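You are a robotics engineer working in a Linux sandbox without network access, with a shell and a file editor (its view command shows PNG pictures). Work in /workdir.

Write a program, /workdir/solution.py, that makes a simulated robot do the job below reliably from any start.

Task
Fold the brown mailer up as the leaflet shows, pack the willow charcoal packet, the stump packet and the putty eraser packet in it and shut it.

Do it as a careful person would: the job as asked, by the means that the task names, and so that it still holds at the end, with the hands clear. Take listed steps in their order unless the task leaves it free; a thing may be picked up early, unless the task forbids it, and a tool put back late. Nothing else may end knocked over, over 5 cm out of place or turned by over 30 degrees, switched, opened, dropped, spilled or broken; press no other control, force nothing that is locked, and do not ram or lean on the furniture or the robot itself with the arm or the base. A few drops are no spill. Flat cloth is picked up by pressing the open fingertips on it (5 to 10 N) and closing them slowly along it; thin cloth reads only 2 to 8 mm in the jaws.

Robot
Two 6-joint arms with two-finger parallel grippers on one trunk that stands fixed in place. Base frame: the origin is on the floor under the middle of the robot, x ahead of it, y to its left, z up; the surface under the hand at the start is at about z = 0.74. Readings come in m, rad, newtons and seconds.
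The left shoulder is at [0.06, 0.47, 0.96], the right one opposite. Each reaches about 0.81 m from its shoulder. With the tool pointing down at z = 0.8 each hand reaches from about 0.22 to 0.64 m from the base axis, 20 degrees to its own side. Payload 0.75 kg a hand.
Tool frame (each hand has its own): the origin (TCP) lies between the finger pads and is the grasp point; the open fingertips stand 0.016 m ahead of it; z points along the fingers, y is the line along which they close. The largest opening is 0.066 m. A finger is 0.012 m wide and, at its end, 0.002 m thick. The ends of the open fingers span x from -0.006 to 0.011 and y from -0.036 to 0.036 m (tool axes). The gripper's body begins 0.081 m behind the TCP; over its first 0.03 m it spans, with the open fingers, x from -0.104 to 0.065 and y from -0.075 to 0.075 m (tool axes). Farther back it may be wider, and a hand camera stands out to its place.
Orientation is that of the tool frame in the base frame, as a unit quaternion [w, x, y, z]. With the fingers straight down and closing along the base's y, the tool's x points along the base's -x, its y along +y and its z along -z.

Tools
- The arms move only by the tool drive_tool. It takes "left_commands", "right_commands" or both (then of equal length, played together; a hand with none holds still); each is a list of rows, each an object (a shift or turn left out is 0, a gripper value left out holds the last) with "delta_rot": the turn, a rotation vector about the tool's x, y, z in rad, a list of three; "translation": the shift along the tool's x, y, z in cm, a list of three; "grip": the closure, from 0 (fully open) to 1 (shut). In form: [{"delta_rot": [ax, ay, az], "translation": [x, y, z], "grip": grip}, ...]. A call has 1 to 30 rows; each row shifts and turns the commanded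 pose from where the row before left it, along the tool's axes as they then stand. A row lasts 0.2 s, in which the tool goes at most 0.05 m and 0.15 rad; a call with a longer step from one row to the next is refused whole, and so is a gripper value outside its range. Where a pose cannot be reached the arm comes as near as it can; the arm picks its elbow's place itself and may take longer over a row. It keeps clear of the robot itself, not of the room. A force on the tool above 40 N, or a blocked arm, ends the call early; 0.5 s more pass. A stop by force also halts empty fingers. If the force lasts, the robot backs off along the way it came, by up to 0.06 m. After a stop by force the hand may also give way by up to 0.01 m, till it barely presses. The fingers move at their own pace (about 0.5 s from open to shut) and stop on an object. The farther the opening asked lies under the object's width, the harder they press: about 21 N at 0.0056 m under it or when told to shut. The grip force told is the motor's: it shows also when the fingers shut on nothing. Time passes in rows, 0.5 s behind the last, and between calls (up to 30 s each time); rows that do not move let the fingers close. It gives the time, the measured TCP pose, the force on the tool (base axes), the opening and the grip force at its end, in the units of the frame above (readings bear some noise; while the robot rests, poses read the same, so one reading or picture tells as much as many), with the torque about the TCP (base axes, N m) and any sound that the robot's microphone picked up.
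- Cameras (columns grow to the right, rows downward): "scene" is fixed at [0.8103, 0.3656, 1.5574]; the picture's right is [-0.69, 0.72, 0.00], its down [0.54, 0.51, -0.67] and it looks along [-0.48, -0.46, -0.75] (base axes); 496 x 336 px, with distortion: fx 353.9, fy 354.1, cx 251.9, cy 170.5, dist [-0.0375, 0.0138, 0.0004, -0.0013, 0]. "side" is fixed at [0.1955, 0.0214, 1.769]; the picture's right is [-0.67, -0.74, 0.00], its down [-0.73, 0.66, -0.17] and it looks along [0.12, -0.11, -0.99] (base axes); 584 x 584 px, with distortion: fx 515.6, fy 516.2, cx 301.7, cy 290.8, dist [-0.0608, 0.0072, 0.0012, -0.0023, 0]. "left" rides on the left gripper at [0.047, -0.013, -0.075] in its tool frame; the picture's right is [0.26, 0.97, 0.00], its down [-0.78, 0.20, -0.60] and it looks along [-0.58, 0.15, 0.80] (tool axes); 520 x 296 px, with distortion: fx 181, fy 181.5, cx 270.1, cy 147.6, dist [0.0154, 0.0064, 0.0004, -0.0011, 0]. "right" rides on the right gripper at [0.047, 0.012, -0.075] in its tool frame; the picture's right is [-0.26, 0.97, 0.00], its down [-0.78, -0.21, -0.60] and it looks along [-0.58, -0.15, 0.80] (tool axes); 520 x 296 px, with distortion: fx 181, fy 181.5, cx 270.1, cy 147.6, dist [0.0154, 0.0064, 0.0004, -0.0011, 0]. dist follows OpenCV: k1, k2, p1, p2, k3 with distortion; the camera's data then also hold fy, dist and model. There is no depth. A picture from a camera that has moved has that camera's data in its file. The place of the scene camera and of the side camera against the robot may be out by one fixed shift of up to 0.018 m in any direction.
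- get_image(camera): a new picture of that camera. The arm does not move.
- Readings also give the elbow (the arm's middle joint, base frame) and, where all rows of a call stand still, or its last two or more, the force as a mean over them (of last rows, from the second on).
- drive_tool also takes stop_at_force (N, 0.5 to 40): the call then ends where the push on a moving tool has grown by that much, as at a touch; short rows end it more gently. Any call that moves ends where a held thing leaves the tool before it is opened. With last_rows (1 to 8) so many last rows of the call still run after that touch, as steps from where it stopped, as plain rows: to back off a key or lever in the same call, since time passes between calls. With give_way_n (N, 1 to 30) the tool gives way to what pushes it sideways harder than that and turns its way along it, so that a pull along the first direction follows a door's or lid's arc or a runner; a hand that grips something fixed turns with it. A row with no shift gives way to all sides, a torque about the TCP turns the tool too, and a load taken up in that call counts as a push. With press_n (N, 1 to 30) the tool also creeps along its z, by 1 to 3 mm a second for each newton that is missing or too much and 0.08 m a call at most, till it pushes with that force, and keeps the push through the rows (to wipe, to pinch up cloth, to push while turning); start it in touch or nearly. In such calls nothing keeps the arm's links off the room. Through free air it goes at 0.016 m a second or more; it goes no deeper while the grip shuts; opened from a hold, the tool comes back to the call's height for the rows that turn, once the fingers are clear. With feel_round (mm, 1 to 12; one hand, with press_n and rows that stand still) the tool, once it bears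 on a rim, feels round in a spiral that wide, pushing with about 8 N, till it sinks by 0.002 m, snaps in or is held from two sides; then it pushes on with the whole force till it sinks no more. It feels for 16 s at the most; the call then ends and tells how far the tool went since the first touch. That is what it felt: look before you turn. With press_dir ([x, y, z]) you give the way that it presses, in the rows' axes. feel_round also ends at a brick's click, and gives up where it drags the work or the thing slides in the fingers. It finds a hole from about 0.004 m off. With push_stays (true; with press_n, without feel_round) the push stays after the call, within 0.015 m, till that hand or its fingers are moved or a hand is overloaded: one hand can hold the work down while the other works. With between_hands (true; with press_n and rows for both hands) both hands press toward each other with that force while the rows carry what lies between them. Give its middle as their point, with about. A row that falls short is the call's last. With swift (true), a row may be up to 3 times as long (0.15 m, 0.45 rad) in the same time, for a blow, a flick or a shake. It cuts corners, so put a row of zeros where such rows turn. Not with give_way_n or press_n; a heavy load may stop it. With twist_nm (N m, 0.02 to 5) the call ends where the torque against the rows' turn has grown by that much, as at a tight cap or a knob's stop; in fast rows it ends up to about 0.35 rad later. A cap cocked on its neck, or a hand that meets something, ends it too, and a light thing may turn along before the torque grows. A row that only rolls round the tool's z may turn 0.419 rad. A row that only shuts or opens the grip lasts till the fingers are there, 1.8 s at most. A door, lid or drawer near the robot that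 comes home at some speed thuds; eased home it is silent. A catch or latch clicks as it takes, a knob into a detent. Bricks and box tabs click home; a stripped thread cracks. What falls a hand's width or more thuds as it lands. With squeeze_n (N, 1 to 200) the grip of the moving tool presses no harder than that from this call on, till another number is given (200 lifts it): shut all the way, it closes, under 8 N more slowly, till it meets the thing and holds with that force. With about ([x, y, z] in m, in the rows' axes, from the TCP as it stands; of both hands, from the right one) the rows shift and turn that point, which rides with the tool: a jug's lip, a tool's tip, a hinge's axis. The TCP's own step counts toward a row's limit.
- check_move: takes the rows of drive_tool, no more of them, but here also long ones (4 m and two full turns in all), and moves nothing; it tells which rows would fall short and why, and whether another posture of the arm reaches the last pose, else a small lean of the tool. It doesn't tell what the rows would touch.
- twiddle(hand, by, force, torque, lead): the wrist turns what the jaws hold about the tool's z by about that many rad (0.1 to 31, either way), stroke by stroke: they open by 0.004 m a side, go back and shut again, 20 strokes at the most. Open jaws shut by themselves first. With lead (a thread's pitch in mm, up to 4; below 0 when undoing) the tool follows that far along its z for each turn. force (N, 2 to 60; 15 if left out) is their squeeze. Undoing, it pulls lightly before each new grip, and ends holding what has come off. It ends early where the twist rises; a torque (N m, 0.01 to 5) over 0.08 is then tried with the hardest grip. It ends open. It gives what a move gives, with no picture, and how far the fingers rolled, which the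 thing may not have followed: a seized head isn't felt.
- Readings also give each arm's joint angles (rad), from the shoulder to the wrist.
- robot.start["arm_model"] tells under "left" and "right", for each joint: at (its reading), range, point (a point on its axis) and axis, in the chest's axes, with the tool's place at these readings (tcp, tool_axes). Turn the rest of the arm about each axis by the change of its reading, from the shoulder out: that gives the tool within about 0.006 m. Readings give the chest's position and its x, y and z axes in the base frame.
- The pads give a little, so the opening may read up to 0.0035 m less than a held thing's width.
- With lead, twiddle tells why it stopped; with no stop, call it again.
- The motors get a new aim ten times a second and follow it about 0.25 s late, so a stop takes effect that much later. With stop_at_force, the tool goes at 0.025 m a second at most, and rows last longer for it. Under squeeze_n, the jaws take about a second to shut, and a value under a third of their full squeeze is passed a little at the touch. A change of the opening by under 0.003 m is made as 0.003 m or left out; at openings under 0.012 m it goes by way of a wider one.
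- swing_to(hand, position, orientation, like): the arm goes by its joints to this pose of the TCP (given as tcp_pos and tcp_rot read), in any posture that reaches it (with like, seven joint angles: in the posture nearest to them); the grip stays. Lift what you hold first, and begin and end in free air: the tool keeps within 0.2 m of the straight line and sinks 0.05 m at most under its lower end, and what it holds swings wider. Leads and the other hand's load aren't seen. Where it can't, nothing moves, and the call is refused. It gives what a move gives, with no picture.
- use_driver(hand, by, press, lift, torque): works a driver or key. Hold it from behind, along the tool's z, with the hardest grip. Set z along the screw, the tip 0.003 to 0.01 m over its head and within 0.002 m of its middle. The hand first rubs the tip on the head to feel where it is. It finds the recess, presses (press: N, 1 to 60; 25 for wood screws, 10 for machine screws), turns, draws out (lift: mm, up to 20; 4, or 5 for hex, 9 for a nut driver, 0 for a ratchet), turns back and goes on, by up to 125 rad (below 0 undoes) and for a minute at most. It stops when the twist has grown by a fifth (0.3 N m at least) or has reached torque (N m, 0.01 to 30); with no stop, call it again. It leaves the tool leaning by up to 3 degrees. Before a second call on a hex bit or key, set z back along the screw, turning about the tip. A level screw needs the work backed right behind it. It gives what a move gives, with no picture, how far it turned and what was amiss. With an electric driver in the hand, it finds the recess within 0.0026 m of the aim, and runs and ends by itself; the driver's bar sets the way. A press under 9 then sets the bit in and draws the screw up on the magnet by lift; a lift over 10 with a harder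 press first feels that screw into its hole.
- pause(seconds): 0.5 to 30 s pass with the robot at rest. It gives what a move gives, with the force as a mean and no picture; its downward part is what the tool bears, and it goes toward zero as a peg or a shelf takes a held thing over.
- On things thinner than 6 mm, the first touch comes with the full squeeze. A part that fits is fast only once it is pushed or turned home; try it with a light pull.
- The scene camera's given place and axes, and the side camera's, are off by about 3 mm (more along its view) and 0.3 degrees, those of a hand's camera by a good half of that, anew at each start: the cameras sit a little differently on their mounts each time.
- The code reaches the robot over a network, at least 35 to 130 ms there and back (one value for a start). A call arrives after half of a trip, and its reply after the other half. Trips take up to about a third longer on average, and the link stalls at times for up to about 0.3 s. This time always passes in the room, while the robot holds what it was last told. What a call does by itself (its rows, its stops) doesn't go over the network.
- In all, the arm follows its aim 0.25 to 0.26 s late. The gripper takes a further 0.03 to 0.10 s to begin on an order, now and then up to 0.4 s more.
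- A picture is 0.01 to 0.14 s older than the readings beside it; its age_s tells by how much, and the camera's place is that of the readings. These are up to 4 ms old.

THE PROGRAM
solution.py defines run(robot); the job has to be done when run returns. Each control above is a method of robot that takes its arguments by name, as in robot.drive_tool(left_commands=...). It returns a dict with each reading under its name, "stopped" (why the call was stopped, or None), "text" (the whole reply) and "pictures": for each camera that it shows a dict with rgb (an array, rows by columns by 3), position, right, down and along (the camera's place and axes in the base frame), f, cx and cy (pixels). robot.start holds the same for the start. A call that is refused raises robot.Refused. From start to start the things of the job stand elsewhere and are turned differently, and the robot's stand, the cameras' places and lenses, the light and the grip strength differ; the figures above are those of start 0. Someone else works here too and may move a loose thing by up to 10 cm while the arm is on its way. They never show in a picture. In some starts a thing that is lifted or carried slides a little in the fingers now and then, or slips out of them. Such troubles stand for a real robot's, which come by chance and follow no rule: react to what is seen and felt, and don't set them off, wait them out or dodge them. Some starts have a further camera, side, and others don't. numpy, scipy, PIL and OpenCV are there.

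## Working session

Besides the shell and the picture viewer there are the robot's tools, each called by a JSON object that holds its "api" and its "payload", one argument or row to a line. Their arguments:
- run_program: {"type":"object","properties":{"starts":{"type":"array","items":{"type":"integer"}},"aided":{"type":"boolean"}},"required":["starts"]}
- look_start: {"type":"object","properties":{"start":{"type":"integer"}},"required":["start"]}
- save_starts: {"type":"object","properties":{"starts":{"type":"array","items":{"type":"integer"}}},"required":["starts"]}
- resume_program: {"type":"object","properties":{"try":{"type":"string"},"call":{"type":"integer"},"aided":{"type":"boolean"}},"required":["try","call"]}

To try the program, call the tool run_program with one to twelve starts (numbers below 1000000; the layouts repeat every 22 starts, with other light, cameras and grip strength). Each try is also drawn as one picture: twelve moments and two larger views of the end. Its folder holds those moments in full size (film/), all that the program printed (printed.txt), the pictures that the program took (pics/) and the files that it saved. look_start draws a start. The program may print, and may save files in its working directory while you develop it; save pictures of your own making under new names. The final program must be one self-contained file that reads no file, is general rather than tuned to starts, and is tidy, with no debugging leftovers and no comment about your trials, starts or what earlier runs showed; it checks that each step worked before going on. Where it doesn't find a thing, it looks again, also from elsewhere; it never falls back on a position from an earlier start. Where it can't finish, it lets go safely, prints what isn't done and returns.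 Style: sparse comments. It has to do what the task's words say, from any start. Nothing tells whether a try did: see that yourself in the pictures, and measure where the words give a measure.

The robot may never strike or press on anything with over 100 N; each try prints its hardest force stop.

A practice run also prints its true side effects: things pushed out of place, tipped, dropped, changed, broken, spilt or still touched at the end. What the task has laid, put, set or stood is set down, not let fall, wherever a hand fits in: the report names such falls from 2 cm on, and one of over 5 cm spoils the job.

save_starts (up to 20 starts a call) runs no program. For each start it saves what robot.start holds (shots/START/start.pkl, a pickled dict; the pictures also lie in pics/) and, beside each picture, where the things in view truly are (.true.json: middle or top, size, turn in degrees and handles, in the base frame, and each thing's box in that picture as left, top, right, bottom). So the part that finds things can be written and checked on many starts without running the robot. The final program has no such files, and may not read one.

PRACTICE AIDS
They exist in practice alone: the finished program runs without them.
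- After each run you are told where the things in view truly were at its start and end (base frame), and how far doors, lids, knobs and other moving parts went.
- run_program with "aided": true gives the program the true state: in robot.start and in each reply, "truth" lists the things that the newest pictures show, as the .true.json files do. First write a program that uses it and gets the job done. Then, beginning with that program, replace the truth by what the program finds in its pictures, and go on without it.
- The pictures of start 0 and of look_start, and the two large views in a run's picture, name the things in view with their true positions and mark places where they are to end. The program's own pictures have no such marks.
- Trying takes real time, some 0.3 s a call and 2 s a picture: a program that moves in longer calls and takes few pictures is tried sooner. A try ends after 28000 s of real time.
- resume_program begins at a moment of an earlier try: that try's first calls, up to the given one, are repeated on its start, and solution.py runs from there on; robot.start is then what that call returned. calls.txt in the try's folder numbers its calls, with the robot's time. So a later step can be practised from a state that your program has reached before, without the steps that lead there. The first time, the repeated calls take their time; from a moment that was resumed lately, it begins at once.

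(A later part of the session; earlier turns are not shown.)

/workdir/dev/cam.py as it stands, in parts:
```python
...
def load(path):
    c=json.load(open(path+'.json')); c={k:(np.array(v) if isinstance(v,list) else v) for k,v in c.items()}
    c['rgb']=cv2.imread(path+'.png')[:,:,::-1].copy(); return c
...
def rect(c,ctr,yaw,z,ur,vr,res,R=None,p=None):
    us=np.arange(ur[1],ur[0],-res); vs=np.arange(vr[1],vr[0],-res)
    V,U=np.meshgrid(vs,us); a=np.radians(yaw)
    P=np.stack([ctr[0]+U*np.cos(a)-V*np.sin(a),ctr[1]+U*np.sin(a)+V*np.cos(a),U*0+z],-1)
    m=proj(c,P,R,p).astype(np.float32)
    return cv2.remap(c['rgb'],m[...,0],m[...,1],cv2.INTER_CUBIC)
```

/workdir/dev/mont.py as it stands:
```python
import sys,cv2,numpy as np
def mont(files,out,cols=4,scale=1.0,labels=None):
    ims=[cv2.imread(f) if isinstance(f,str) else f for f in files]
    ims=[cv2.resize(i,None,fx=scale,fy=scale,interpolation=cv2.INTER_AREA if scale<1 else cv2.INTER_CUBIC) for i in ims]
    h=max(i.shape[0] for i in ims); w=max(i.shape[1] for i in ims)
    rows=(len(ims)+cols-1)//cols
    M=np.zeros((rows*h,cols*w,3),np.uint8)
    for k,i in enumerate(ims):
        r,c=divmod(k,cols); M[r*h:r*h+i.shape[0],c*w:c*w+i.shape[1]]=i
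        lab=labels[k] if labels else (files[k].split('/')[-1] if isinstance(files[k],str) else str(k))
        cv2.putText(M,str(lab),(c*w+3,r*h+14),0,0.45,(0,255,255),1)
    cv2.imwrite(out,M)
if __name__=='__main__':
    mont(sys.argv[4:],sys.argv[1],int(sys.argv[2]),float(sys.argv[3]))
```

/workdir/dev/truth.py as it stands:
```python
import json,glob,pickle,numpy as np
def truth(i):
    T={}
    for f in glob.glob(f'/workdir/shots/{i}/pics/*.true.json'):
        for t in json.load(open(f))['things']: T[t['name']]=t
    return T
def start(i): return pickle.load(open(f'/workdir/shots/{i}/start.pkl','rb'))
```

{"api": "resume_program", "payload": {
  "try": "runs/019_start6",
  "call": 46,
  "aided": true
}}

```text
start 6: the program ran to its end; ended at 166 s after 42 calls; force stops 0; side effects: mailer is still touched; picture: runs/020_start6/film.png
truly, at the start (base frame, m): brown mailer middle [0.311, 0.045, 0.741], turned -90.0 degrees; willow charcoal packet middle [0.506, -0.397, 0.766], turned -151.0 degrees; brown mailer inside top [0.315, 0.045, 0.743], turned -90.0 degrees; stump packet middle [0.464, -0.323, 0.766], turned -151.0 degrees; putty eraser packet middle [0.422, -0.249, 0.766], turned -151.0 degrees; brown mailer front wall middle [0.229, 0.045, 0.741], turned to 0.0 degrees (shut 90.0, open 0.0); brown mailer right front ear middle [0.23, -0.063, 0.741], turned to -0.0 degrees (shut 90.0, open 0.0); brown mailer right outer wall middle [0.311, -0.075, 0.741], turned to -0.0 degrees (shut 90.0, open 0.0); brown mailer right wall top middle [0.311, -0.11, 0.741], turned to -0.0 degrees (shut 90.0, open 0.0); brown mailer back wall middle [0.395, 0.044, 0.741], turned to -0.0 degrees (shut 90.0, open 0.0); brown mailer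 right back ear middle [0.393, -0.063, 0.741], turned to 0.0 degrees (shut 90.0, open 0.0); brown mailer right inner wall middle [0.311, -0.144, 0.741], turned to -0.0 degrees (shut 90.0, open 0.0); brown mailer left front ear middle [0.23, 0.152, 0.741], turned to -0.0 degrees (shut 90.0, open 0.0); brown mailer left outer wall middle [0.311, 0.165, 0.741], turned to -0.0 degrees (shut 90.0, open 0.0); brown mailer left back ear middle [0.393, 0.152, 0.741], turned to 0.0 degrees (shut 90.0, open 0.0); brown mailer lid middle [0.476, 0.044, 0.741], turned to -0.0 degrees (shut 90.0, open 0.0)
truly, at the end (base frame, m): brown mailer middle [0.321, 0.094, 0.741], turned -97.0 degrees; willow charcoal packet middle [0.506, -0.397, 0.766], turned -151.0 degrees; brown mailer inside top [0.325, 0.094, 0.743], turned -97.0 degrees; stump packet middle [0.464, -0.323, 0.766], turned -151.0 degrees; putty eraser packet middle [0.422, -0.249, 0.766], turned -151.0 degrees; brown mailer left inner wall middle [0.341, 0.251, 0.773], turned to 84.2 degrees (shut 90.0, open 0.0); brown mailer left wall top middle [0.341, 0.248, 0.742], turned to 6.7 degrees (shut 90.0, open 0.0); brown mailer right outer wall middle [0.306, -0.025, 0.742], turned to 0.0 degrees (shut 90.0, open 0.0); brown mailer front wall middle [0.239, 0.105, 0.742], turned to 0.0 degrees (shut 90.0, open 0.0); brown mailer back wall middle [0.404, 0.084, 0.741], turned to -0.0 degrees (shut 90.0, open 0.0); brown mailer left outer wall middle [0.337, 0.214, 0.741], turned to -0.0 degrees (shut 90.0, open 0.0); brown mailer right back ear middle [0.389, -0.022, 0.742], turned to 0.1 degrees (shut 90.0, open 0.0); brown mailer right front ear middle [0.227, -0.002, 0.742], turned to 0.1 degrees (shut 90.0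, open 0.0); brown mailer right wall top middle [0.302, -0.059, 0.742], turned to 0.0 degrees (shut 90.0, open 0.0); brown mailer left back ear middle [0.416, 0.191, 0.742], turned to 0.1 degrees (shut 90.0, open 0.0); brown mailer left front ear middle [0.254, 0.211, 0.742], turned to 0.1 degrees (shut 90.0, open 0.0)
truly, parts that move: brown mailer front wall turns from 90 (shut) to 0 (open) degrees: 0 at the start, 0 to 0 on the way, 0 at the end; brown mailer right front ear turns from 90 (shut) to 0 (open) degrees: -0 at the start, -0 to 0.1 on the way, 0.1 at the end; brown mailer right outer wall turns from 90 (shut) to 0 (open) degrees: -0 at the start, -0 to -0 on the way, 0 at the end; brown mailer right wall top turns from 90 (shut) to 0 (open) degrees: -0 at the start, -0 to -0 on the way, 0 at the end; brown mailer back wall turns from 90 (shut) to 0 (open) degrees: -0 at the start, -0 to 0.6 on the way, -0 at the end; brown mailer right back ear turns from 90 (shut) to 0 (open) degrees: 0 at the start, 0 to 0.1 on the way, 0.1 at the end; brown mailer right inner wall turns from 90 (shut) to 0 (open) degrees: -0 at the start, -0 to -0 on the way, 0 at the end; brown mailer left front ear turns from 90 (shut) to 0 (open) degrees: -0 at the start, -0 to 0.1 on the way, 0.1 at the end
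```

```bash
cd /workdir && cat runs/020_start6/log.txt; python3 dev/mont.py v/a.png 4 0.7 runs/020_start6/film/*.png
```

```text
90 48 t 57.0 at [ 18.9 150.8  39.9] F [-2.2  2.2 -4.3] w 0.002 32.8 {'left inner wall': 82.4, 'left wall top': 6.0, 'left outer wall': 0.8, 'back wall': 0.6} [0.321, 0.108, 0.742] -98.0 1
90 51 t 118.4 at [ 20.3 148.8  43.7] F [ 0.4  0.  -0.2] w 0.002 33.8 {'left inner wall': 79.4, 'left wall top': 6.0, 'left outer wall': 4.0} [0.321, 0.107, 0.742] -98.0 0
open 53 t 120.1 at [ 20.1 147.8  43.8] F [-1.7  1.3 -0.7] w 0.0659 0.0 {'left inner wall': 44.4, 'left wall top': 1.3, 'left outer wall': 0.7} [0.32, 0.091, 0.742] -97.0 0
frame [320.2  91.3 740. ] -7.11 11 0.0004
frame [321.5  94.5 740. ] -7.24 12 0.0005
SAVED a call 64 t 133.2
135 69 t 139.3 at [ 16.8 129.9  37. ] F [-9.4  6.2  3.2] w 0.0 25.9 {'left inner wall': 122.9, 'left outer wall': 4.5, 'left wall top': 10.0} [0.321, 0.094, 0.741] -97.0 0
back 72 t 143.1 at [ 14.3 192.5  36.2] F [-8.3  0.5  5.1] w 0.0 25.7 {'left inner wall': 62.8, 'left wall top': 1.4, 'left outer wall': 0.9} [0.321, 0.094, 0.741] -97.0 0
155 77 t 149.4 at [ 16.1 117.3  24.9] F [-6.8  6.8  5.5] w 0.0 26.1 {'left inner wall': 145.6, 'left outer wall': 1.7, 'left wall top': 8.8} [0.321, 0.094, 0.741] -97.0 0
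back 80 t 153.8 at [ 15.2 192.9  35.8] F [-8.1 -0.3  4. ] w 0.0 25.9 {'left inner wall': 75.2, 'left wall top': 1.4, 'left outer wall': 0.3} [0.321, 0.094, 0.741] -97.0 0
175 85 t 160.9 at [ 16.9 112.5   9.7] F [-7.2  6.6  6. ] w 0.0 25.7 {'left inner wall': 154.4, 'left wall top': 20.0} [0.321, 0.094, 0.741] -97.0 0
back 88 t 165.9 at [ 15.  191.7  37.2] F [-7.3  1.4  4.8] w 0.0 26.0 {'left inner wall': 84.2, 'left wall top': 6.7} [0.321, 0.094, 0.741] -97.0 0
```

```bash
cd /workdir
python3 - <<'E'
import sys; sys.path.insert(0,'dev')
from truth import *
import numpy as np
for i in range(22):
    T=truth(i); m=T['brown mailer']; s=T['stump packet']; b=T.get('goods board')
    a=np.radians(s['yaw']); c=np.array(s['centre'][:2]); e=np.array([np.cos(a),np.sin(a)]); n=np.array([-e[1],e[0]])
    C=np.array([c+e*0.07*i1+n*0.13*i2 for i1 in(-1,1) for i2 in(-1,1)]); k=C[:,1].argmax()
    print(i,m['centre'][:2],m['yaw']+90,'board',c,s['yaw'],'top corner',C[k].round(3),[ (k[:12],t['centre']) for k,t in T.items() if not k.startswith('brown') and 'packet' not in k and 'board' not in k and 'centre' in t])
E
```

```text
0 [0.308, 0.128] 1.0 board [ 0.37  -0.278] -179.0 top corner [ 0.438 -0.147] []
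1 [0.321, 0.181] -3.0 board [ 0.512 -0.15 ] 99.0 top corner [ 0.629 -0.061] []
2 [0.344, 0.077] 39.0 board [ 0.379 -0.287] -89.0 top corner [ 0.508 -0.215] []
3 [0.35, 0.108] 0.0 board [ 0.426 -0.297] 31.0 top corner [ 0.419 -0.15 ] []
4 [0.397, 0.272] 29.0 board [ 0.434 -0.19 ] -102.0 top corner [ 0.321 -0.095] []
5 [0.404, 0.217] -2.0 board [ 0.379 -0.21 ] 8.0 top corner [ 0.43  -0.072] []
6 [0.311, 0.045] 0.0 board [ 0.464 -0.323] -151.0 top corner [ 0.462 -0.175] []
7 [0.399, 0.201] 22.0 board [ 0.429 -0.262] 97.0 top corner [ 0.55  -0.177] []
8 [0.353, 0.026] -38.0 board [ 0.419 -0.303] 94.0 top corner [ 0.544 -0.224] []
9 [0.35, 0.115] -1.0 board [ 0.472 -0.266] 128.0 top corner [ 0.531 -0.131] []
10 [0.347, 0.24] 3.0 board [ 0.501 -0.151] -18.0 top corner [ 0.475 -0.006] []
11 [0.404, 0.123] 5.0 board [ 0.425 -0.329] -137.0 top corner [ 0.388 -0.186] []
12 [0.353, 0.142] -1.0 board [ 0.372 -0.26 ] 25.0 top corner [ 0.381 -0.113] []
13 [0.403, 0.254] 3.0 board [ 0.498 -0.146] -165.0 top corner [ 0.532 -0.002] []
14 [0.346, 0.265] -7.0 board [ 0.494 -0.134] -81.0 top corner [ 0.611 -0.045] []
15 [0.351, 0.236] -33.0 board [ 0.487 -0.223] -175.0 top corner [ 0.545 -0.087] []
16 [0.32, 0.079] -10.0 board [ 0.444 -0.327] 171.0 top corner [ 0.395 -0.188] []
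17 [0.358, 0.082] 9.0 board [ 0.464 -0.33 ] -31.0 top corner [ 0.471 -0.183] []
18 [0.331, 0.278] -7.0 board [ 0.395 -0.108] 149.0 top corner [0.402 0.039] []
19 [0.404, 0.131] 13.0 board [ 0.39  -0.261] -104.0 top corner [ 0.281 -0.162] []
20 [0.447, 0.237] 12.0 board [ 0.479 -0.158] -148.0 top corner [ 0.469 -0.011] []
21 [0.397, 0.26] 26.0 board [ 0.439 -0.149] 77.0 top corner [ 0.328 -0.052] []
```

```bash
cd /workdir && cat > /tmp/lay.py <<'E'
import sys; sys.path.insert(0,'dev')
from cam import *; from blank import OUT; from mont import mont
ims=[]
for i in range(22):
    c=load(f'shots/{i}/pics/000_side'); res=0.004
    im=rect(c,(0,0),0,0.74,(0.1,0.95),(-0.5,0.8),res)[:,:,::-1].copy()
    P=OUT+[0.41,0.28]; px=np.c_[(0.8-P[:,1])/res,(0.95-P[:,0])/res].astype(np.int32)
    cv2.polylines(im,[px],True,(0,0,255),1); ims.append(im)
mont(ims,'v/a.png',5,1.0)
E
python3 /tmp/lay.py
```

```text
(no output)
```

View /workdir/v/a.png

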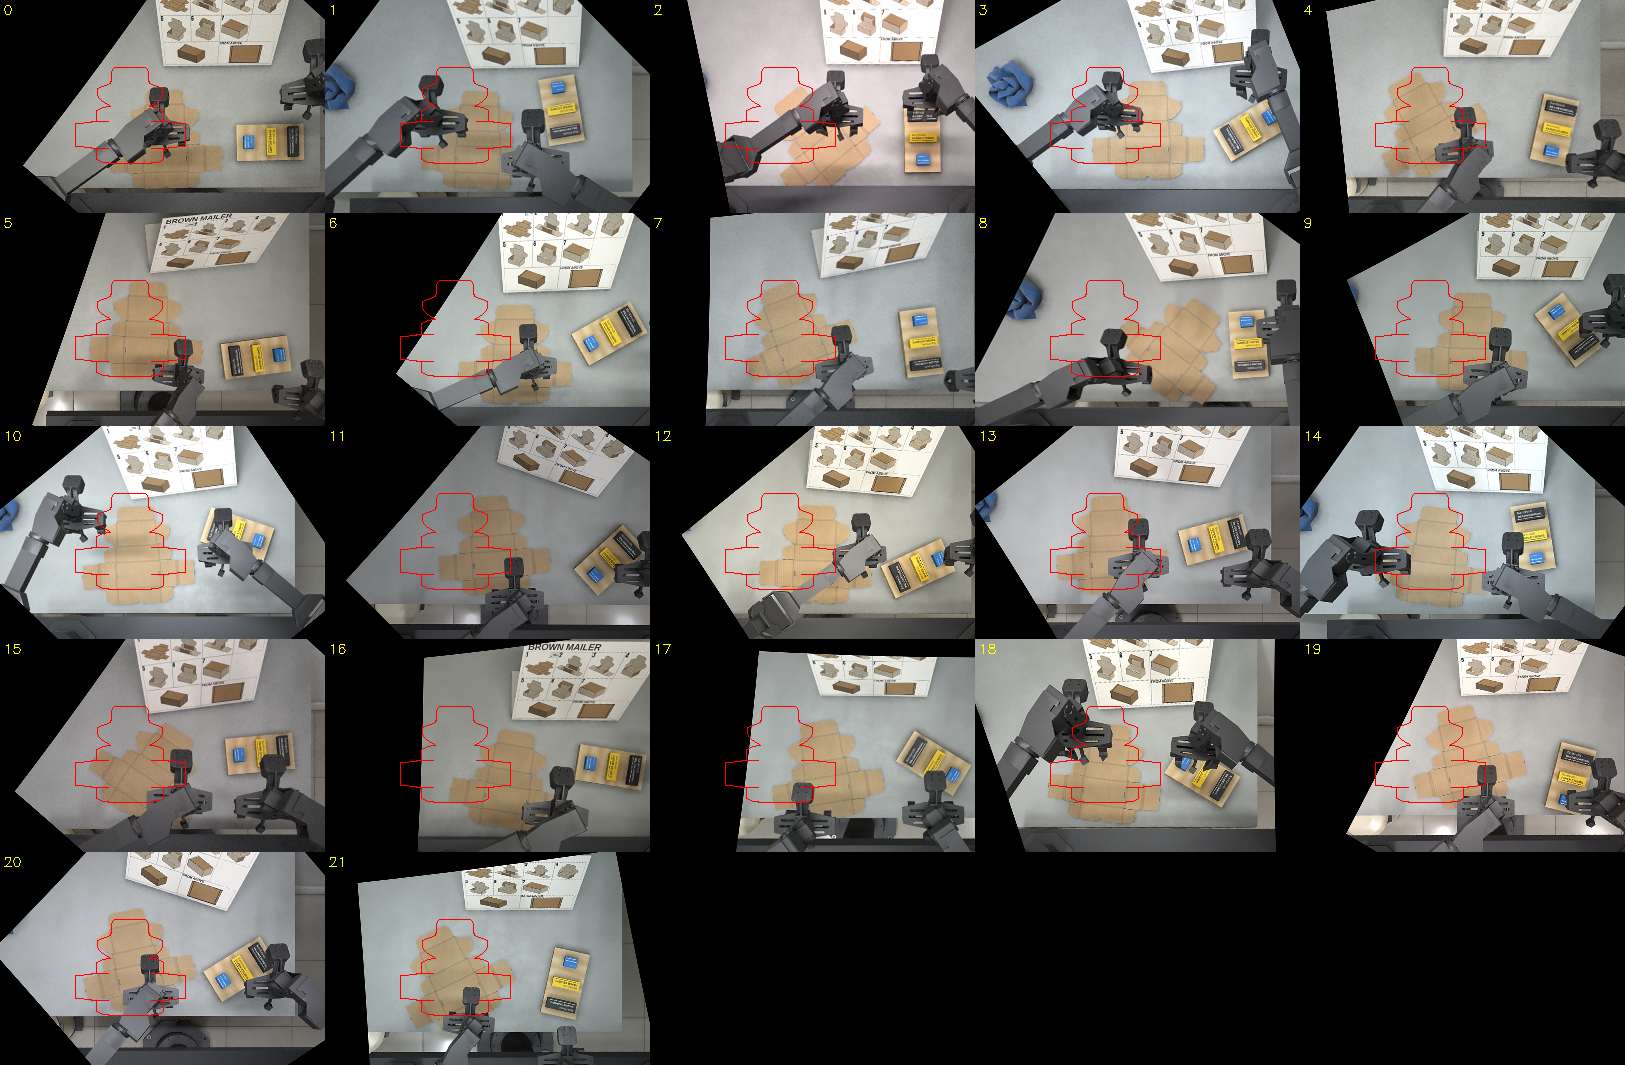

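```bash
cd /workdir; wc -l dev/*.py; cat dev/lib.py
```

```text
   36 dev/blank.py
   14 dev/cal1.py
   24 dev/cal2.py
   26 dev/cal3.py
   27 dev/cam.py
   40 dev/dry.py
   29 dev/kin.py
  127 dev/lib.py
   14 dev/mont.py
   18 dev/servo1.py
   20 dev/servo2.py
    7 dev/truth.py
  382 total
import numpy as np,pickle,os,glob
from kin import *
TIP=np.array([0.004,0,0.016])
KP=np.array([500,530,450,50,60,30.])
def rv(R): return Rot.from_matrix(R).as_rotvec()
def Rv(v): return Rot.from_rotvec(v).as_matrix()
def lag(q,s):
    "command minus reading for joints that last moved in direction s"
    re=L1*np.sin(q[1]+A1); rw=L2*np.sin(q[1]+q[2])
    up=np.array([2,0.5-31*re,11-52*rw,4.5,2.6,1.]); dn=np.array([-2,-14.5-93*re,3-80*rw,-4.5,-7.3,-1.])
    return ((up+dn)/2+s*(up-dn)/2)/1000
PIV={'back wall':(51.45,0,()),'front wall':(-51.45,0,()),'back ear':(83.7,84.9,('back wall',)),'front ear':(-83.7,84.9,('front wall',)),'outer wall':(0,88.3,()),
 'wall top':(0,151.25,('*outer wall',)),'inner wall':(0,158.1,('*outer wall','*wall top')),'lid':(114.5,0,('back wall',)),'lid wing':(162.85,77.1,('back wall','lid')),'tuck flap':(214.3,0,('back wall','lid'))}
class Arm:
    def __init__(s,h,o,off=np.zeros(6),b=np.zeros(3)):
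        s.tip=TIP.copy(); s.h=h; s.off=np.radians(off); s.b=np.array(b)/1000; s.read(o); s.grip=0; s.sync(np.zeros(6))
    def sync(s,st):
        s.s=st; s.qd=s.q.copy(); s.bias=np.zeros(6); s.qc=s.q+lag(s.q,st)
    def read(s,o):
        s.q=six(s.h,o[s.h+'_joint angles']); s.F=np.array(o[s.h+'_contact_force']); s.w=o[s.h+'_gripper_width']
        s.pr=np.array(o[s.h+'_tcp_pos']); s.gf=o[s.h+'_grip_force']
    def true(s,q):
        p,R=fk(s.h,q+s.off); return p+s.b+R@s.tip,R
    def now(s):
        p,R=s.true(s.q); return p+s.pr-fk(s.h,s.q)[0],R
    def aim(s): return s.true(s.qd)
    def joints(s,p,R):
        q=ik(s.h,p-s.b-R@s.tip,R)
        if q is None: raise ValueError(f'{s.h} cannot reach {p}')
        q=q-s.off
        if abs(q[5])>3.0 or abs(q[3])>3.0 or q[4]>2.15 or q[1]>1.2 or np.linalg.norm(fk(s.h,q)[0]-fk(s.h,q)[1][:,2]*L3-SH[s.h])>0.598: raise ValueError(f'{s.h} joint limit {q} at {p}')
        return q
    def row(s,qd):
        s.s=np.clip(s.s+(qd-s.qd)/0.001,-1,1); s.qd=qd
        qc=qd+lag(qd,s.s)+s.bias; p0,R0=fk(s.h,s.qc); p,R=fk(s.h,qc); s.qc=qc
        return {'translation':(R0.T@(p-p0)*100).tolist(),'delta_rot':rv(R0.T@R).tolist()}
class Bot:
    def __init__(s,robot,cal,resume=None):
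        s.r=robot; s.n=0; s.log=open('log.txt','w'); s.T={}; s.oktext='every row is in reach'; s.check=True
        if resume:
            s.A,s.n,s.T,s.data=pickle.load(open(resume,'rb'))
            for a in s.A.values(): a.tip=getattr(a,'tip',TIP.copy())
            return
        s.data={}
        s.A={h:Arm(h,robot.start,*cal[h]) for h in SH}
        for h,y in (('left',0.42),('right',-0.42)): s.swing(h,[0.36,y,0.98],lean(0,0))
    def save(s,name):
        pickle.dump((s.A,s.n,s.T,s.data),open(name+'.pkl','wb')); s.P('SAVED',name,'call',s.n,'t',s.t)
    def P(s,*a): print(*a,file=s.log,flush=True)
    def upd(s,o):
        s.n+=1; s.t=o['t']
        for a in s.A.values(): a.read(o)
        t=[l for l in o['text'].split('\n') if not l.startswith(('left','right','chest','t:','stops so'))]
        if t or o['stopped']: s.P('  call',s.n,str(t or o['stopped'])[:250])
    def swing(s,h,p,R):
        a=s.A[h]; qd=a.joints(np.array(p),R); st=np.sign(qd-a.q); j=qd+lag(qd,st); p,R=fk(h,j); q=Rot.from_matrix(R).as_quat(); g=SG[h]
        s.upd(s.r.swing_to(hand=h,position=p.tolist(),orientation=[float(q[3]),*q[:3].tolist()],like=[float(x) for x in (g*j[0],j[1],0,j[2],g*j[3],j[4],g*j[5])]))
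        a.qc=j; a.qd=qd; a.s=st; a.bias=np.zeros(6)
    def dense(s,h,way,step,turn=0.1):
        p0,R0=s.A[h].aim(); out=[]
        for p,R in way:
            p=np.array(p,float); R=R0 if R is None else R; v=rv(R0.T@R)
            n=int(max(1,np.ceil(np.linalg.norm(p-p0)/step-1e-3),np.ceil(np.linalg.norm(v)/turn)))
            out+=[(p0+(p-p0)*k/n,R0@Rv(v*k/n)) for k in range(1,n+1)]; p0,R0=p,R
        return out
    def play(s,paths,grips={},**kw):
        n=max(len(P) for P in paths.values())
        Q={h:[s.A[h].joints(*P[min(i,len(P)-1)]) for i in range(n)] for h,P in paths.items()}
        for h in Q:
            d=np.abs(np.diff([s.A[h].qd]+Q[h],axis=0)).max()
            if d>0.6: raise ValueError(f'{h} joint jump {d}')
        for i in range(0,n,30):
            cmd={}
            for h in Q:
                rows=[s.A[h].row(q) for q in Q[h][i:i+30]]
                if grips.get(h) is not None: rows[0]['grip']=s.A[h].grip=grips[h]
                cmd[h+'_commands']=rows
            if s.check:
                k=s.r.check_move(**cmd); s.n+=1
                if k['text']!=s.oktext: s.P('  check',s.n,k['text'][:400])
            o=s.r.drive_tool(**cmd,**kw); s.upd(o); bad=False
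            for h in Q:
                a=s.A[h]; (p,R),(p1,R1)=a.now(),a.aim()
                if o['stopped'] or np.linalg.norm(p-p1)>0.025 or np.linalg.norm(rv(R.T@R1))>0.12:
                    s.P('  RESYNC',h,s.n,(p-p1)*1000,np.degrees(rv(R.T@R1))); a.sync(a.s); bad=True
            if bad: break
        return o
    def go(s,h,way,grip=None,step=0.025,**kw):
        if isinstance(way,tuple): way=[way]
        return s.play({h:s.dense(h,way,step)},{h:grip},**kw)
    def settle(s,h,tol=1.0,n=3):
        a=s.A[h]
        for k in range(n):
            e=s.err(h)
            if np.linalg.norm(e)<tol: break
            qd=a.qd; want=a.joints(a.aim()[0]-e/1000+(a.true(a.q)[0]-a.aim()[0]),a.true(a.q)[1])
            a.qd=a.q.copy(); a.bias=a.qc-a.q-lag(a.q,a.s); a.bias[3:]=np.clip(a.bias[3:],-0.01,0.01) if False else a.bias[3:]
            s.upd(s.r.drive_tool(**{h+'_commands':[a.row(want),{}]}))
    def wait(s,t): s.upd(s.r.pause(seconds=t))
    def err(s,h): a=s.A[h]; return (a.now()[0]-a.aim()[0])*1000
    def pic(s,c):
        o=s.r.get_image(camera=c); s.n+=1; s.seen={t['name'].replace('brown mailer ',''):t for t in o.get('truth',[])}; s.T.update(s.seen); return o['pictures'][c]
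    def angles(s,tag='',cams=('side',)):
        S={}
        for c in cams: s.pic(c); S.update(s.seen)
        m=S.get('brown mailer',{})
        s.P(tag,'pic',s.n,m.get('centre'),m.get('yaw'),m.get('tilt'),{k:t['now'] for k,t in S.items() if abs(t.get('now',0))>0.5})
    def frame(s):
        if 'frame' not in s.data: s.locate()
        return s.data['frame']
    def locate(s,cams=('side',)):
        S={}
        for c in cams: s.pic(c); S.update(s.seen)
        m=S['brown mailer']; A=[[0,0]]; X=[m['centre'][:2]]
        for k,t in S.items():
            side=-1 if 'right' in k else 1; b=k.replace('left ','').replace('right ','')
            if b in PIV and all(abs(S.get(p.replace('*','left ' if side>0 else 'right '),{'now':9})['now'])<3 for p in PIV[b][2]):
                A.append([PIV[b][0],PIV[b][1]*side]); X.append(t['pivot'][:2])
        A=np.array(A)/1000; X=np.array(X); a=(A-A.mean(0))@[1,1j]; x=(X-X.mean(0))@[1,1j]
        yaw=np.angle((x*a.conj()).sum()); M=rz(yaw); c=np.r_[X.mean(0)-M[:2,:2]@A.mean(0),0.74]
        s.data['frame']=(c,M); s.data['yaw']=np.degrees(yaw); s.P('frame',c*1000,round(np.degrees(yaw),2),len(A),np.abs(A@M[:2,:2].T+c[:2]-X).max().round(4))
    def R(s,az,tilt,roll=0): return s.frame()[1]@lean(az,tilt,roll)
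    def W(s,u,v,z): c,M=s.frame(); return c+M@np.array([u,v,z])/1000
    def loc(s,h): c,M=s.frame(); return M.T@(s.A[h].now()[0]-c)*1000
CAL6={'left':([0.04,0.42,-0.7,0.18,-3.28,-2.7],[-15.09,1.08,-0.98]),'right':([1.44,0.3,-0.1,-4.99,1.08,-0.71],[2.44,4.93,0.41])}
CAL3={'left':([0.05,-0.01,0.19,1.28,3.12,0.12],[9.11,-3.2,-0.99]),'right':([0.42,0.11,0.13,-0.85,1.24,3.24],[6.71,-0.31,1.72])}
np.set_printoptions(precision=1,suppress=True,linewidth=200)
```

```bash
cd /workdir; cat dev/kin.py dev/blank.py dev/cam.py dev/dry.py; cat solution.py
```

```text
import numpy as np
from scipy.spatial.transform import Rotation as Rot
def R_of(q): return Rot.from_quat([q[1],q[2],q[3],q[0]]).as_matrix()
def rx(a): c,s=np.cos(a),np.sin(a); return np.array([[1,0,0],[0,c,-s],[0,s,c]])
def ry(a): c,s=np.cos(a),np.sin(a); return np.array([[c,0,s],[0,1,0],[-s,0,c]])
def rz(a): c,s=np.cos(a),np.sin(a); return np.array([[c,-s,0],[s,c,0],[0,0,1]])
SH={'left':np.array([0.06,0.47,0.96]),'right':np.array([0.06,-0.47,0.96])}
SG={'left':-1,'right':1}
L1,A1,L2,L3=0.30585,0.19595,0.3,0.1997
T0=np.array([[0,0,1],[0,1,0],[-1,0,0.]])
def six(h,j):
    s=SG[h]; return np.array([s*j[0],j[1],j[3],s*j[4],j[5],s*j[6]])
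def fk(h,q,frames=False):
    R1=rz(q[0]); R2=R1@ry(q[1]); e=SH[h]+R2@np.array([L1*np.sin(A1),0,L1*np.cos(A1)])
    R3=R2@ry(q[2]-np.pi/2); w=e+R3[:,0]*L2
    R4=R3@rx(q[3]); R5=R4@ry(q[4]); R6=R5@rx(q[5])
    if frames: return [(SH[h],R1[:,2]),(SH[h],R1[:,1]),(e,R1[:,1]),(w,R3[:,0]),(w,R4[:,1]),(w,R5[:,0])]
    return w+R6[:,0]*L3,R6@T0
def ik(h,p,R):
    w=p-R[:,2]*L3-SH[h]; q0=np.arctan2(w[1],w[0]); r=np.hypot(w[0],w[1]); d=np.linalg.norm(w)
    if d>L1+L2-0.004: return None
    a=np.arctan2(r,w[2])-np.arccos((L1**2+d*d-L2**2)/(2*L1*d)); q1=a-A1
    q2=np.pi-np.arccos((L1**2+L2**2-d*d)/(2*L1*L2))+A1
    M=(rz(q0)@ry(q1+q2-np.pi/2)).T@R@T0.T
    q4=np.arccos(np.clip(M[0,0],-1,1)); q3=np.arctan2(M[1,0],-M[2,0]); q5=np.arctan2(M[0,1],M[0,2])
    return np.array([q0,q1,q2,q3,q4,q5])
def lean(az,tilt,roll=0):
    "fingers point along azimuth az, tilt deg from straight down; roll 0: hand camera on the lower/rear side"
    return rz(np.radians(az))@ry(-np.radians(tilt))@np.diag([-1.,1,-1])@rz(np.radians(roll))
import numpy as np,cv2
from cam import *
from scipy.ndimage import map_coordinates, gaussian_filter
from scipy.optimize import least_squares
HALF=[(-115,10),(-115,86.5),(-111,86.5),(-110.5,110),(-96,133),(-55,133),(-55,87),(-53,87),(-53,152.5),(-49,152.5),(-46.5,220),(-8.5,220),(8.5,220),(46.5,220),(49,152.5),(53,152.5),(53,87),(55,87),(55,133),(96,133),(110.5,110),(112,86),(115,79),(118,82),(125,98),(137,113),(150,125),(162,131.7),(187.7,131.7),(207.5,78),(215,78),(215,72.3),(252,72.3),(262,69.6),(269,62.3),(272,52)]
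OUT=np.array(HALF+[(u,-v) for u,v in HALF[::-1]])/1000
def samples(step=0.004):
    P=[];N=[]
    for a,b in zip(OUT[:-1],OUT[1:]):
        L=np.linalg.norm(b-a)
        if L<0.009 or (abs(abs(a[0])-0.054)<0.002 and abs(abs(b[0])-0.054)<0.002) or abs(a[0])==abs(b[0])==0.0085: continue
        n=max(1,int((L-0.004)/step)); d=(b-a)/L
        for t in (np.arange(n)+.5)/n*(L-0.004)+0.002: P.append(a+t*d); N.append([-d[1],d[0]])
    return np.array(P),np.array(N)
def chroma(rgb):
    f=gaussian_filter(rgb.astype(np.float32),(0.7,0.7,0))
    return (f[...,0]-f[...,2])/(f.sum(2)+30), f.mean(2)
def fitcam(c,ctr,yaw,verbose=False,R=None,p=None,ranges=(30,20,12,6,4,3)):
    a=np.radians(yaw); M=np.array([[np.cos(a),-np.sin(a)],[np.sin(a),np.cos(a)]])
    P,N=samples(); W=np.c_[P@M.T+ctr,np.full(len(P),0.7425)]; Wn=np.c_[N@M.T,np.zeros(len(P))]
    ch,lum=chroma(c['rgb']); R=camR(c) if R is None else R; p=c['position'].copy() if p is None else p
    h,w=ch.shape
    for rg in ranges:
        uv=proj(c,W,R,p); T=np.c_[-Wn[:,1],Wn[:,0],Wn[:,2]]
        t=proj(c,W+T*1e-3,R,p)-uv; n=np.c_[t[:,1],-t[:,0]]; n/=np.linalg.norm(n,axis=1)[:,None]
        n*=np.sign(((proj(c,W+Wn*1e-3,R,p)-uv)*n).sum(1))[:,None]
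        s=np.arange(-rg-2,rg+2.01,0.5); Q=uv[:,None]+n[:,None]*s[None,:,None]
        C=map_coordinates(ch,[Q[...,1],Q[...,0]],order=1,cval=np.nan); L=map_coordinates(lum,[Q[...,1],Q[...,0]],order=1,cval=0)
        g=C[:,:-6]-C[:,6:]; g[np.isnan(g)|(L[:,6:]<75)|(L[:,:-6]<75)]=0
        k=g.argmax(1); gm=g.max(1); ok=(gm>0.05)&(((W-p)@R)[:,2]>0.02)&(k>0)&(k<g.shape[1]-1)
        i=np.arange(len(k)); k=np.clip(k,1,g.shape[1]-2); d=(g[i,k+1]-g[i,k-1])/(2*(2*g[i,k]-g[i,k+1]-g[i,k-1])+1e-9)
        tgt=uv+n*(s[k+3]+0.5*d)[:,None]
        f=lambda x:((proj(c,W[ok],Rot.from_rotvec(x[:3]).as_matrix()@R,p+x[3:])-tgt[ok])*n[ok]).sum(1)
        o=least_squares(f,np.zeros(6),loss='cauchy',f_scale=max(0.5,rg/6))
        R=Rot.from_rotvec(o.x[:3]).as_matrix()@R; p=p+o.x[3:]
    return R,p,ok.sum(),np.median(abs(o.fun))
import json,cv2,numpy as np
from scipy.spatial.transform import Rotation as Rot
def load(path):
    c=json.load(open(path+'.json')); c={k:(np.array(v) if isinstance(v,list) else v) for k,v in c.items()}
    c['rgb']=cv2.imread(path+'.png')[:,:,::-1].copy(); return c
def camR(c):
    R=np.array([c['right'],c['down'],c['along']]).T
    u,_,vt=np.linalg.svd(R); return u@vt
def proj(c,P,R=None,p=None):
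    R=camR(c) if R is None else R; p=c['position'] if p is None else p
    X=(np.asarray(P)-p)@R; x=X[...,0]/X[...,2]; y=X[...,1]/X[...,2]
    k1,k2,p1,p2,k3=c['dist']; r2=x*x+y*y; s=1+k1*r2+k2*r2*r2+k3*r2**3
    return np.stack([c['f']*(x*s+2*p1*x*y+p2*(r2+2*x*x))+c['cx'],c['fy']*(y*s+p1*(r2+2*y*y)+2*p2*x*y)+c['cy']],-1)
def ray(c,uv,R=None):
    R=camR(c) if R is None else R
    K=np.array([[c['f'],0,c['cx']],[0,c['fy'],c['cy']],[0,0,1]])
    n=cv2.undistortPoints(np.array(uv,float).reshape(-1,1,2),K,np.array(c['dist'],float)).reshape(-1,2)
    return np.c_[n,np.ones(len(n))]@R.T
def onplane(c,uv,z,R=None,p=None):
    d=ray(c,uv,R); p=c['position'] if p is None else p
    return p+d*((z-p[2])/d[:,2])[:,None]
def rect(c,ctr,yaw,z,ur,vr,res,R=None,p=None):
    us=np.arange(ur[1],ur[0],-res); vs=np.arange(vr[1],vr[0],-res)
    V,U=np.meshgrid(vs,us); a=np.radians(yaw)
    P=np.stack([ctr[0]+U*np.cos(a)-V*np.sin(a),ctr[1]+U*np.sin(a)+V*np.cos(a),U*0+z],-1)
    m=proj(c,P,R,p).astype(np.float32)
    return cv2.remap(c['rgb'],m[...,0],m[...,1],cv2.INTER_CUBIC)
"kinematic dry run: python3 dev/dry.py START"
import sys,os,pickle,runpy; sys.path.insert(0,'/workdir/dev')
from lib import *
from truth import truth
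class Fake:
    class Refused(Exception): pass
    def __init__(s,i):
        s.start=pickle.load(open(f'/workdir/shots/{i}/start.pkl','rb')); s.truth=list(truth(i).values()); s.start['truth']=s.truth
        s.q={h:six(h,s.start[h+'_joint angles']) for h in SH}; s.c={h:fk(h,s.q[h]) for h in SH}; s.t=0; s.w={h:0.066 for h in SH}; s.qc=dict(s.q)
    def put(s,h,p,R):
        s.c[h]=(p,R); qc=ik(h,p,R); assert qc is not None,('reach',h,p)
        s.q[h]=np.clip(s.q[h],qc-lag(qc,1),qc-lag(qc,-1))
    def out(s):
        o={'text':'','stopped':None,'t':s.t,'truth':s.truth,'pictures':s.start['pictures']}
        for h in SH:
            q=s.q[h]; g=SG[h]; o[h+'_joint angles']=[g*q[0],q[1],0,q[2],g*q[3],q[4],g*q[5]]; o[h+'_tcp_pos']=fk(h,q)[0]
            o[h+'_contact_force']=[0,0,0]; o[h+'_gripper_width']=s.w[h]; o[h+'_grip_force']=0
        return o
    def swing_to(s,hand,position,orientation,like=None): s.put(hand,np.array(position),R_of(orientation)); return s.out()
    def check_move(s,**k): return {'text':'every row is in reach'}
    def pause(s,seconds): return s.out()
    def get_image(s,camera): return s.out()
    def drive_tool(s,**k):
        for h in SH:
            for r in k.get(h+'_commands',[]):
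                p,R=s.c[h]; t=np.array(r.get('translation',[0,0,0]))/100; v=np.array(r.get('delta_rot',[0,0,0.]))
                assert np.linalg.norm(t)<=0.05 and np.linalg.norm(v)<=0.15,('long row',t,v)
                s.put(h,p+R@t,R@Rv(v))
                if 'grip' in r: s.w[h]=0.066*(1-r['grip'])
        return s.out()
os.makedirs('/tmp/dry',exist_ok=True); os.chdir('/tmp/dry')
import lib
F=Fake(int(sys.argv[1])); _i=lib.Bot.__init__
def init(s,robot,cal,resume=None):
    _i(s,robot,cal,resume)
    if resume:
        for h,a in s.A.items(): F.q[h]=a.q.copy(); F.c[h]=fk(h,a.qc)
        F.truth=[{**t,'name':t['name']} for t in s.T.values()]
lib.Bot.__init__=init
runpy.run_path('/workdir/solution.py')['run'](F); print('dry ok')
import sys; sys.path.insert(0,'/workdir/dev')
from lib import *
def run(robot):
    B=Bot(robot,CAL6,'/workdir/runs/019_start6/a.pkl'); L,Rr=B.A['left'],B.A['right']; W=B.W; B.check=False
    def rep(t):
        B.pic('left'); S=dict(B.seen); m=B.T['brown mailer']
        B.P(t,B.n,'t',B.t,'at',B.loc('left'),'F',L.F,'w',L.w,L.gf,{k:t['now'] for k,t in S.items() if abs(t.get('now',0))>0.2},m['centre'],m['yaw'],m.get('tilt'))
    u,az,roll=15,-90,-90
    B.go('left',(W(u,150,36),None)); rep('90')
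    B.wait(30); B.wait(30); rep('90')
    B.go('left',[(L.aim()[0],None)]*3,grip=0); rep('open')
    B.go('left',[(W(u,170,90),None),(W(u,250,90),B.R(az,30,roll))],grip=0); B.locate(('side','left'))
    R=lean(75,45,0); B.check=True
    B.go('right',[(W(0,-30,80),R),(W(0,-30,14),R)],grip=1); B.settle('right')
    B.go('right',(W(0,-30,-2),R),step=0.003); B.locate(('left',)); B.save('a')
    def arc(a0,a1,rho=48):
        return [(W(u,158.1+rho*np.cos(np.radians(a))+3*np.sin(np.radians(a)),1.4+rho*np.sin(np.radians(a))-3*np.cos(np.radians(a))),B.R(az,np.interp(a,[50,140],[50,10]),roll)) for a in np.linspace(a0,a1,int(abs(a1-a0)/6)+1)]
    for a in (135,155,175):
        B.go('left',[(W(u,225,15),B.R(az,50,roll))],grip=1)
        B.go('left',arc(25,a)); rep(a)
        B.go('left',arc(a,50)); rep('back')
```

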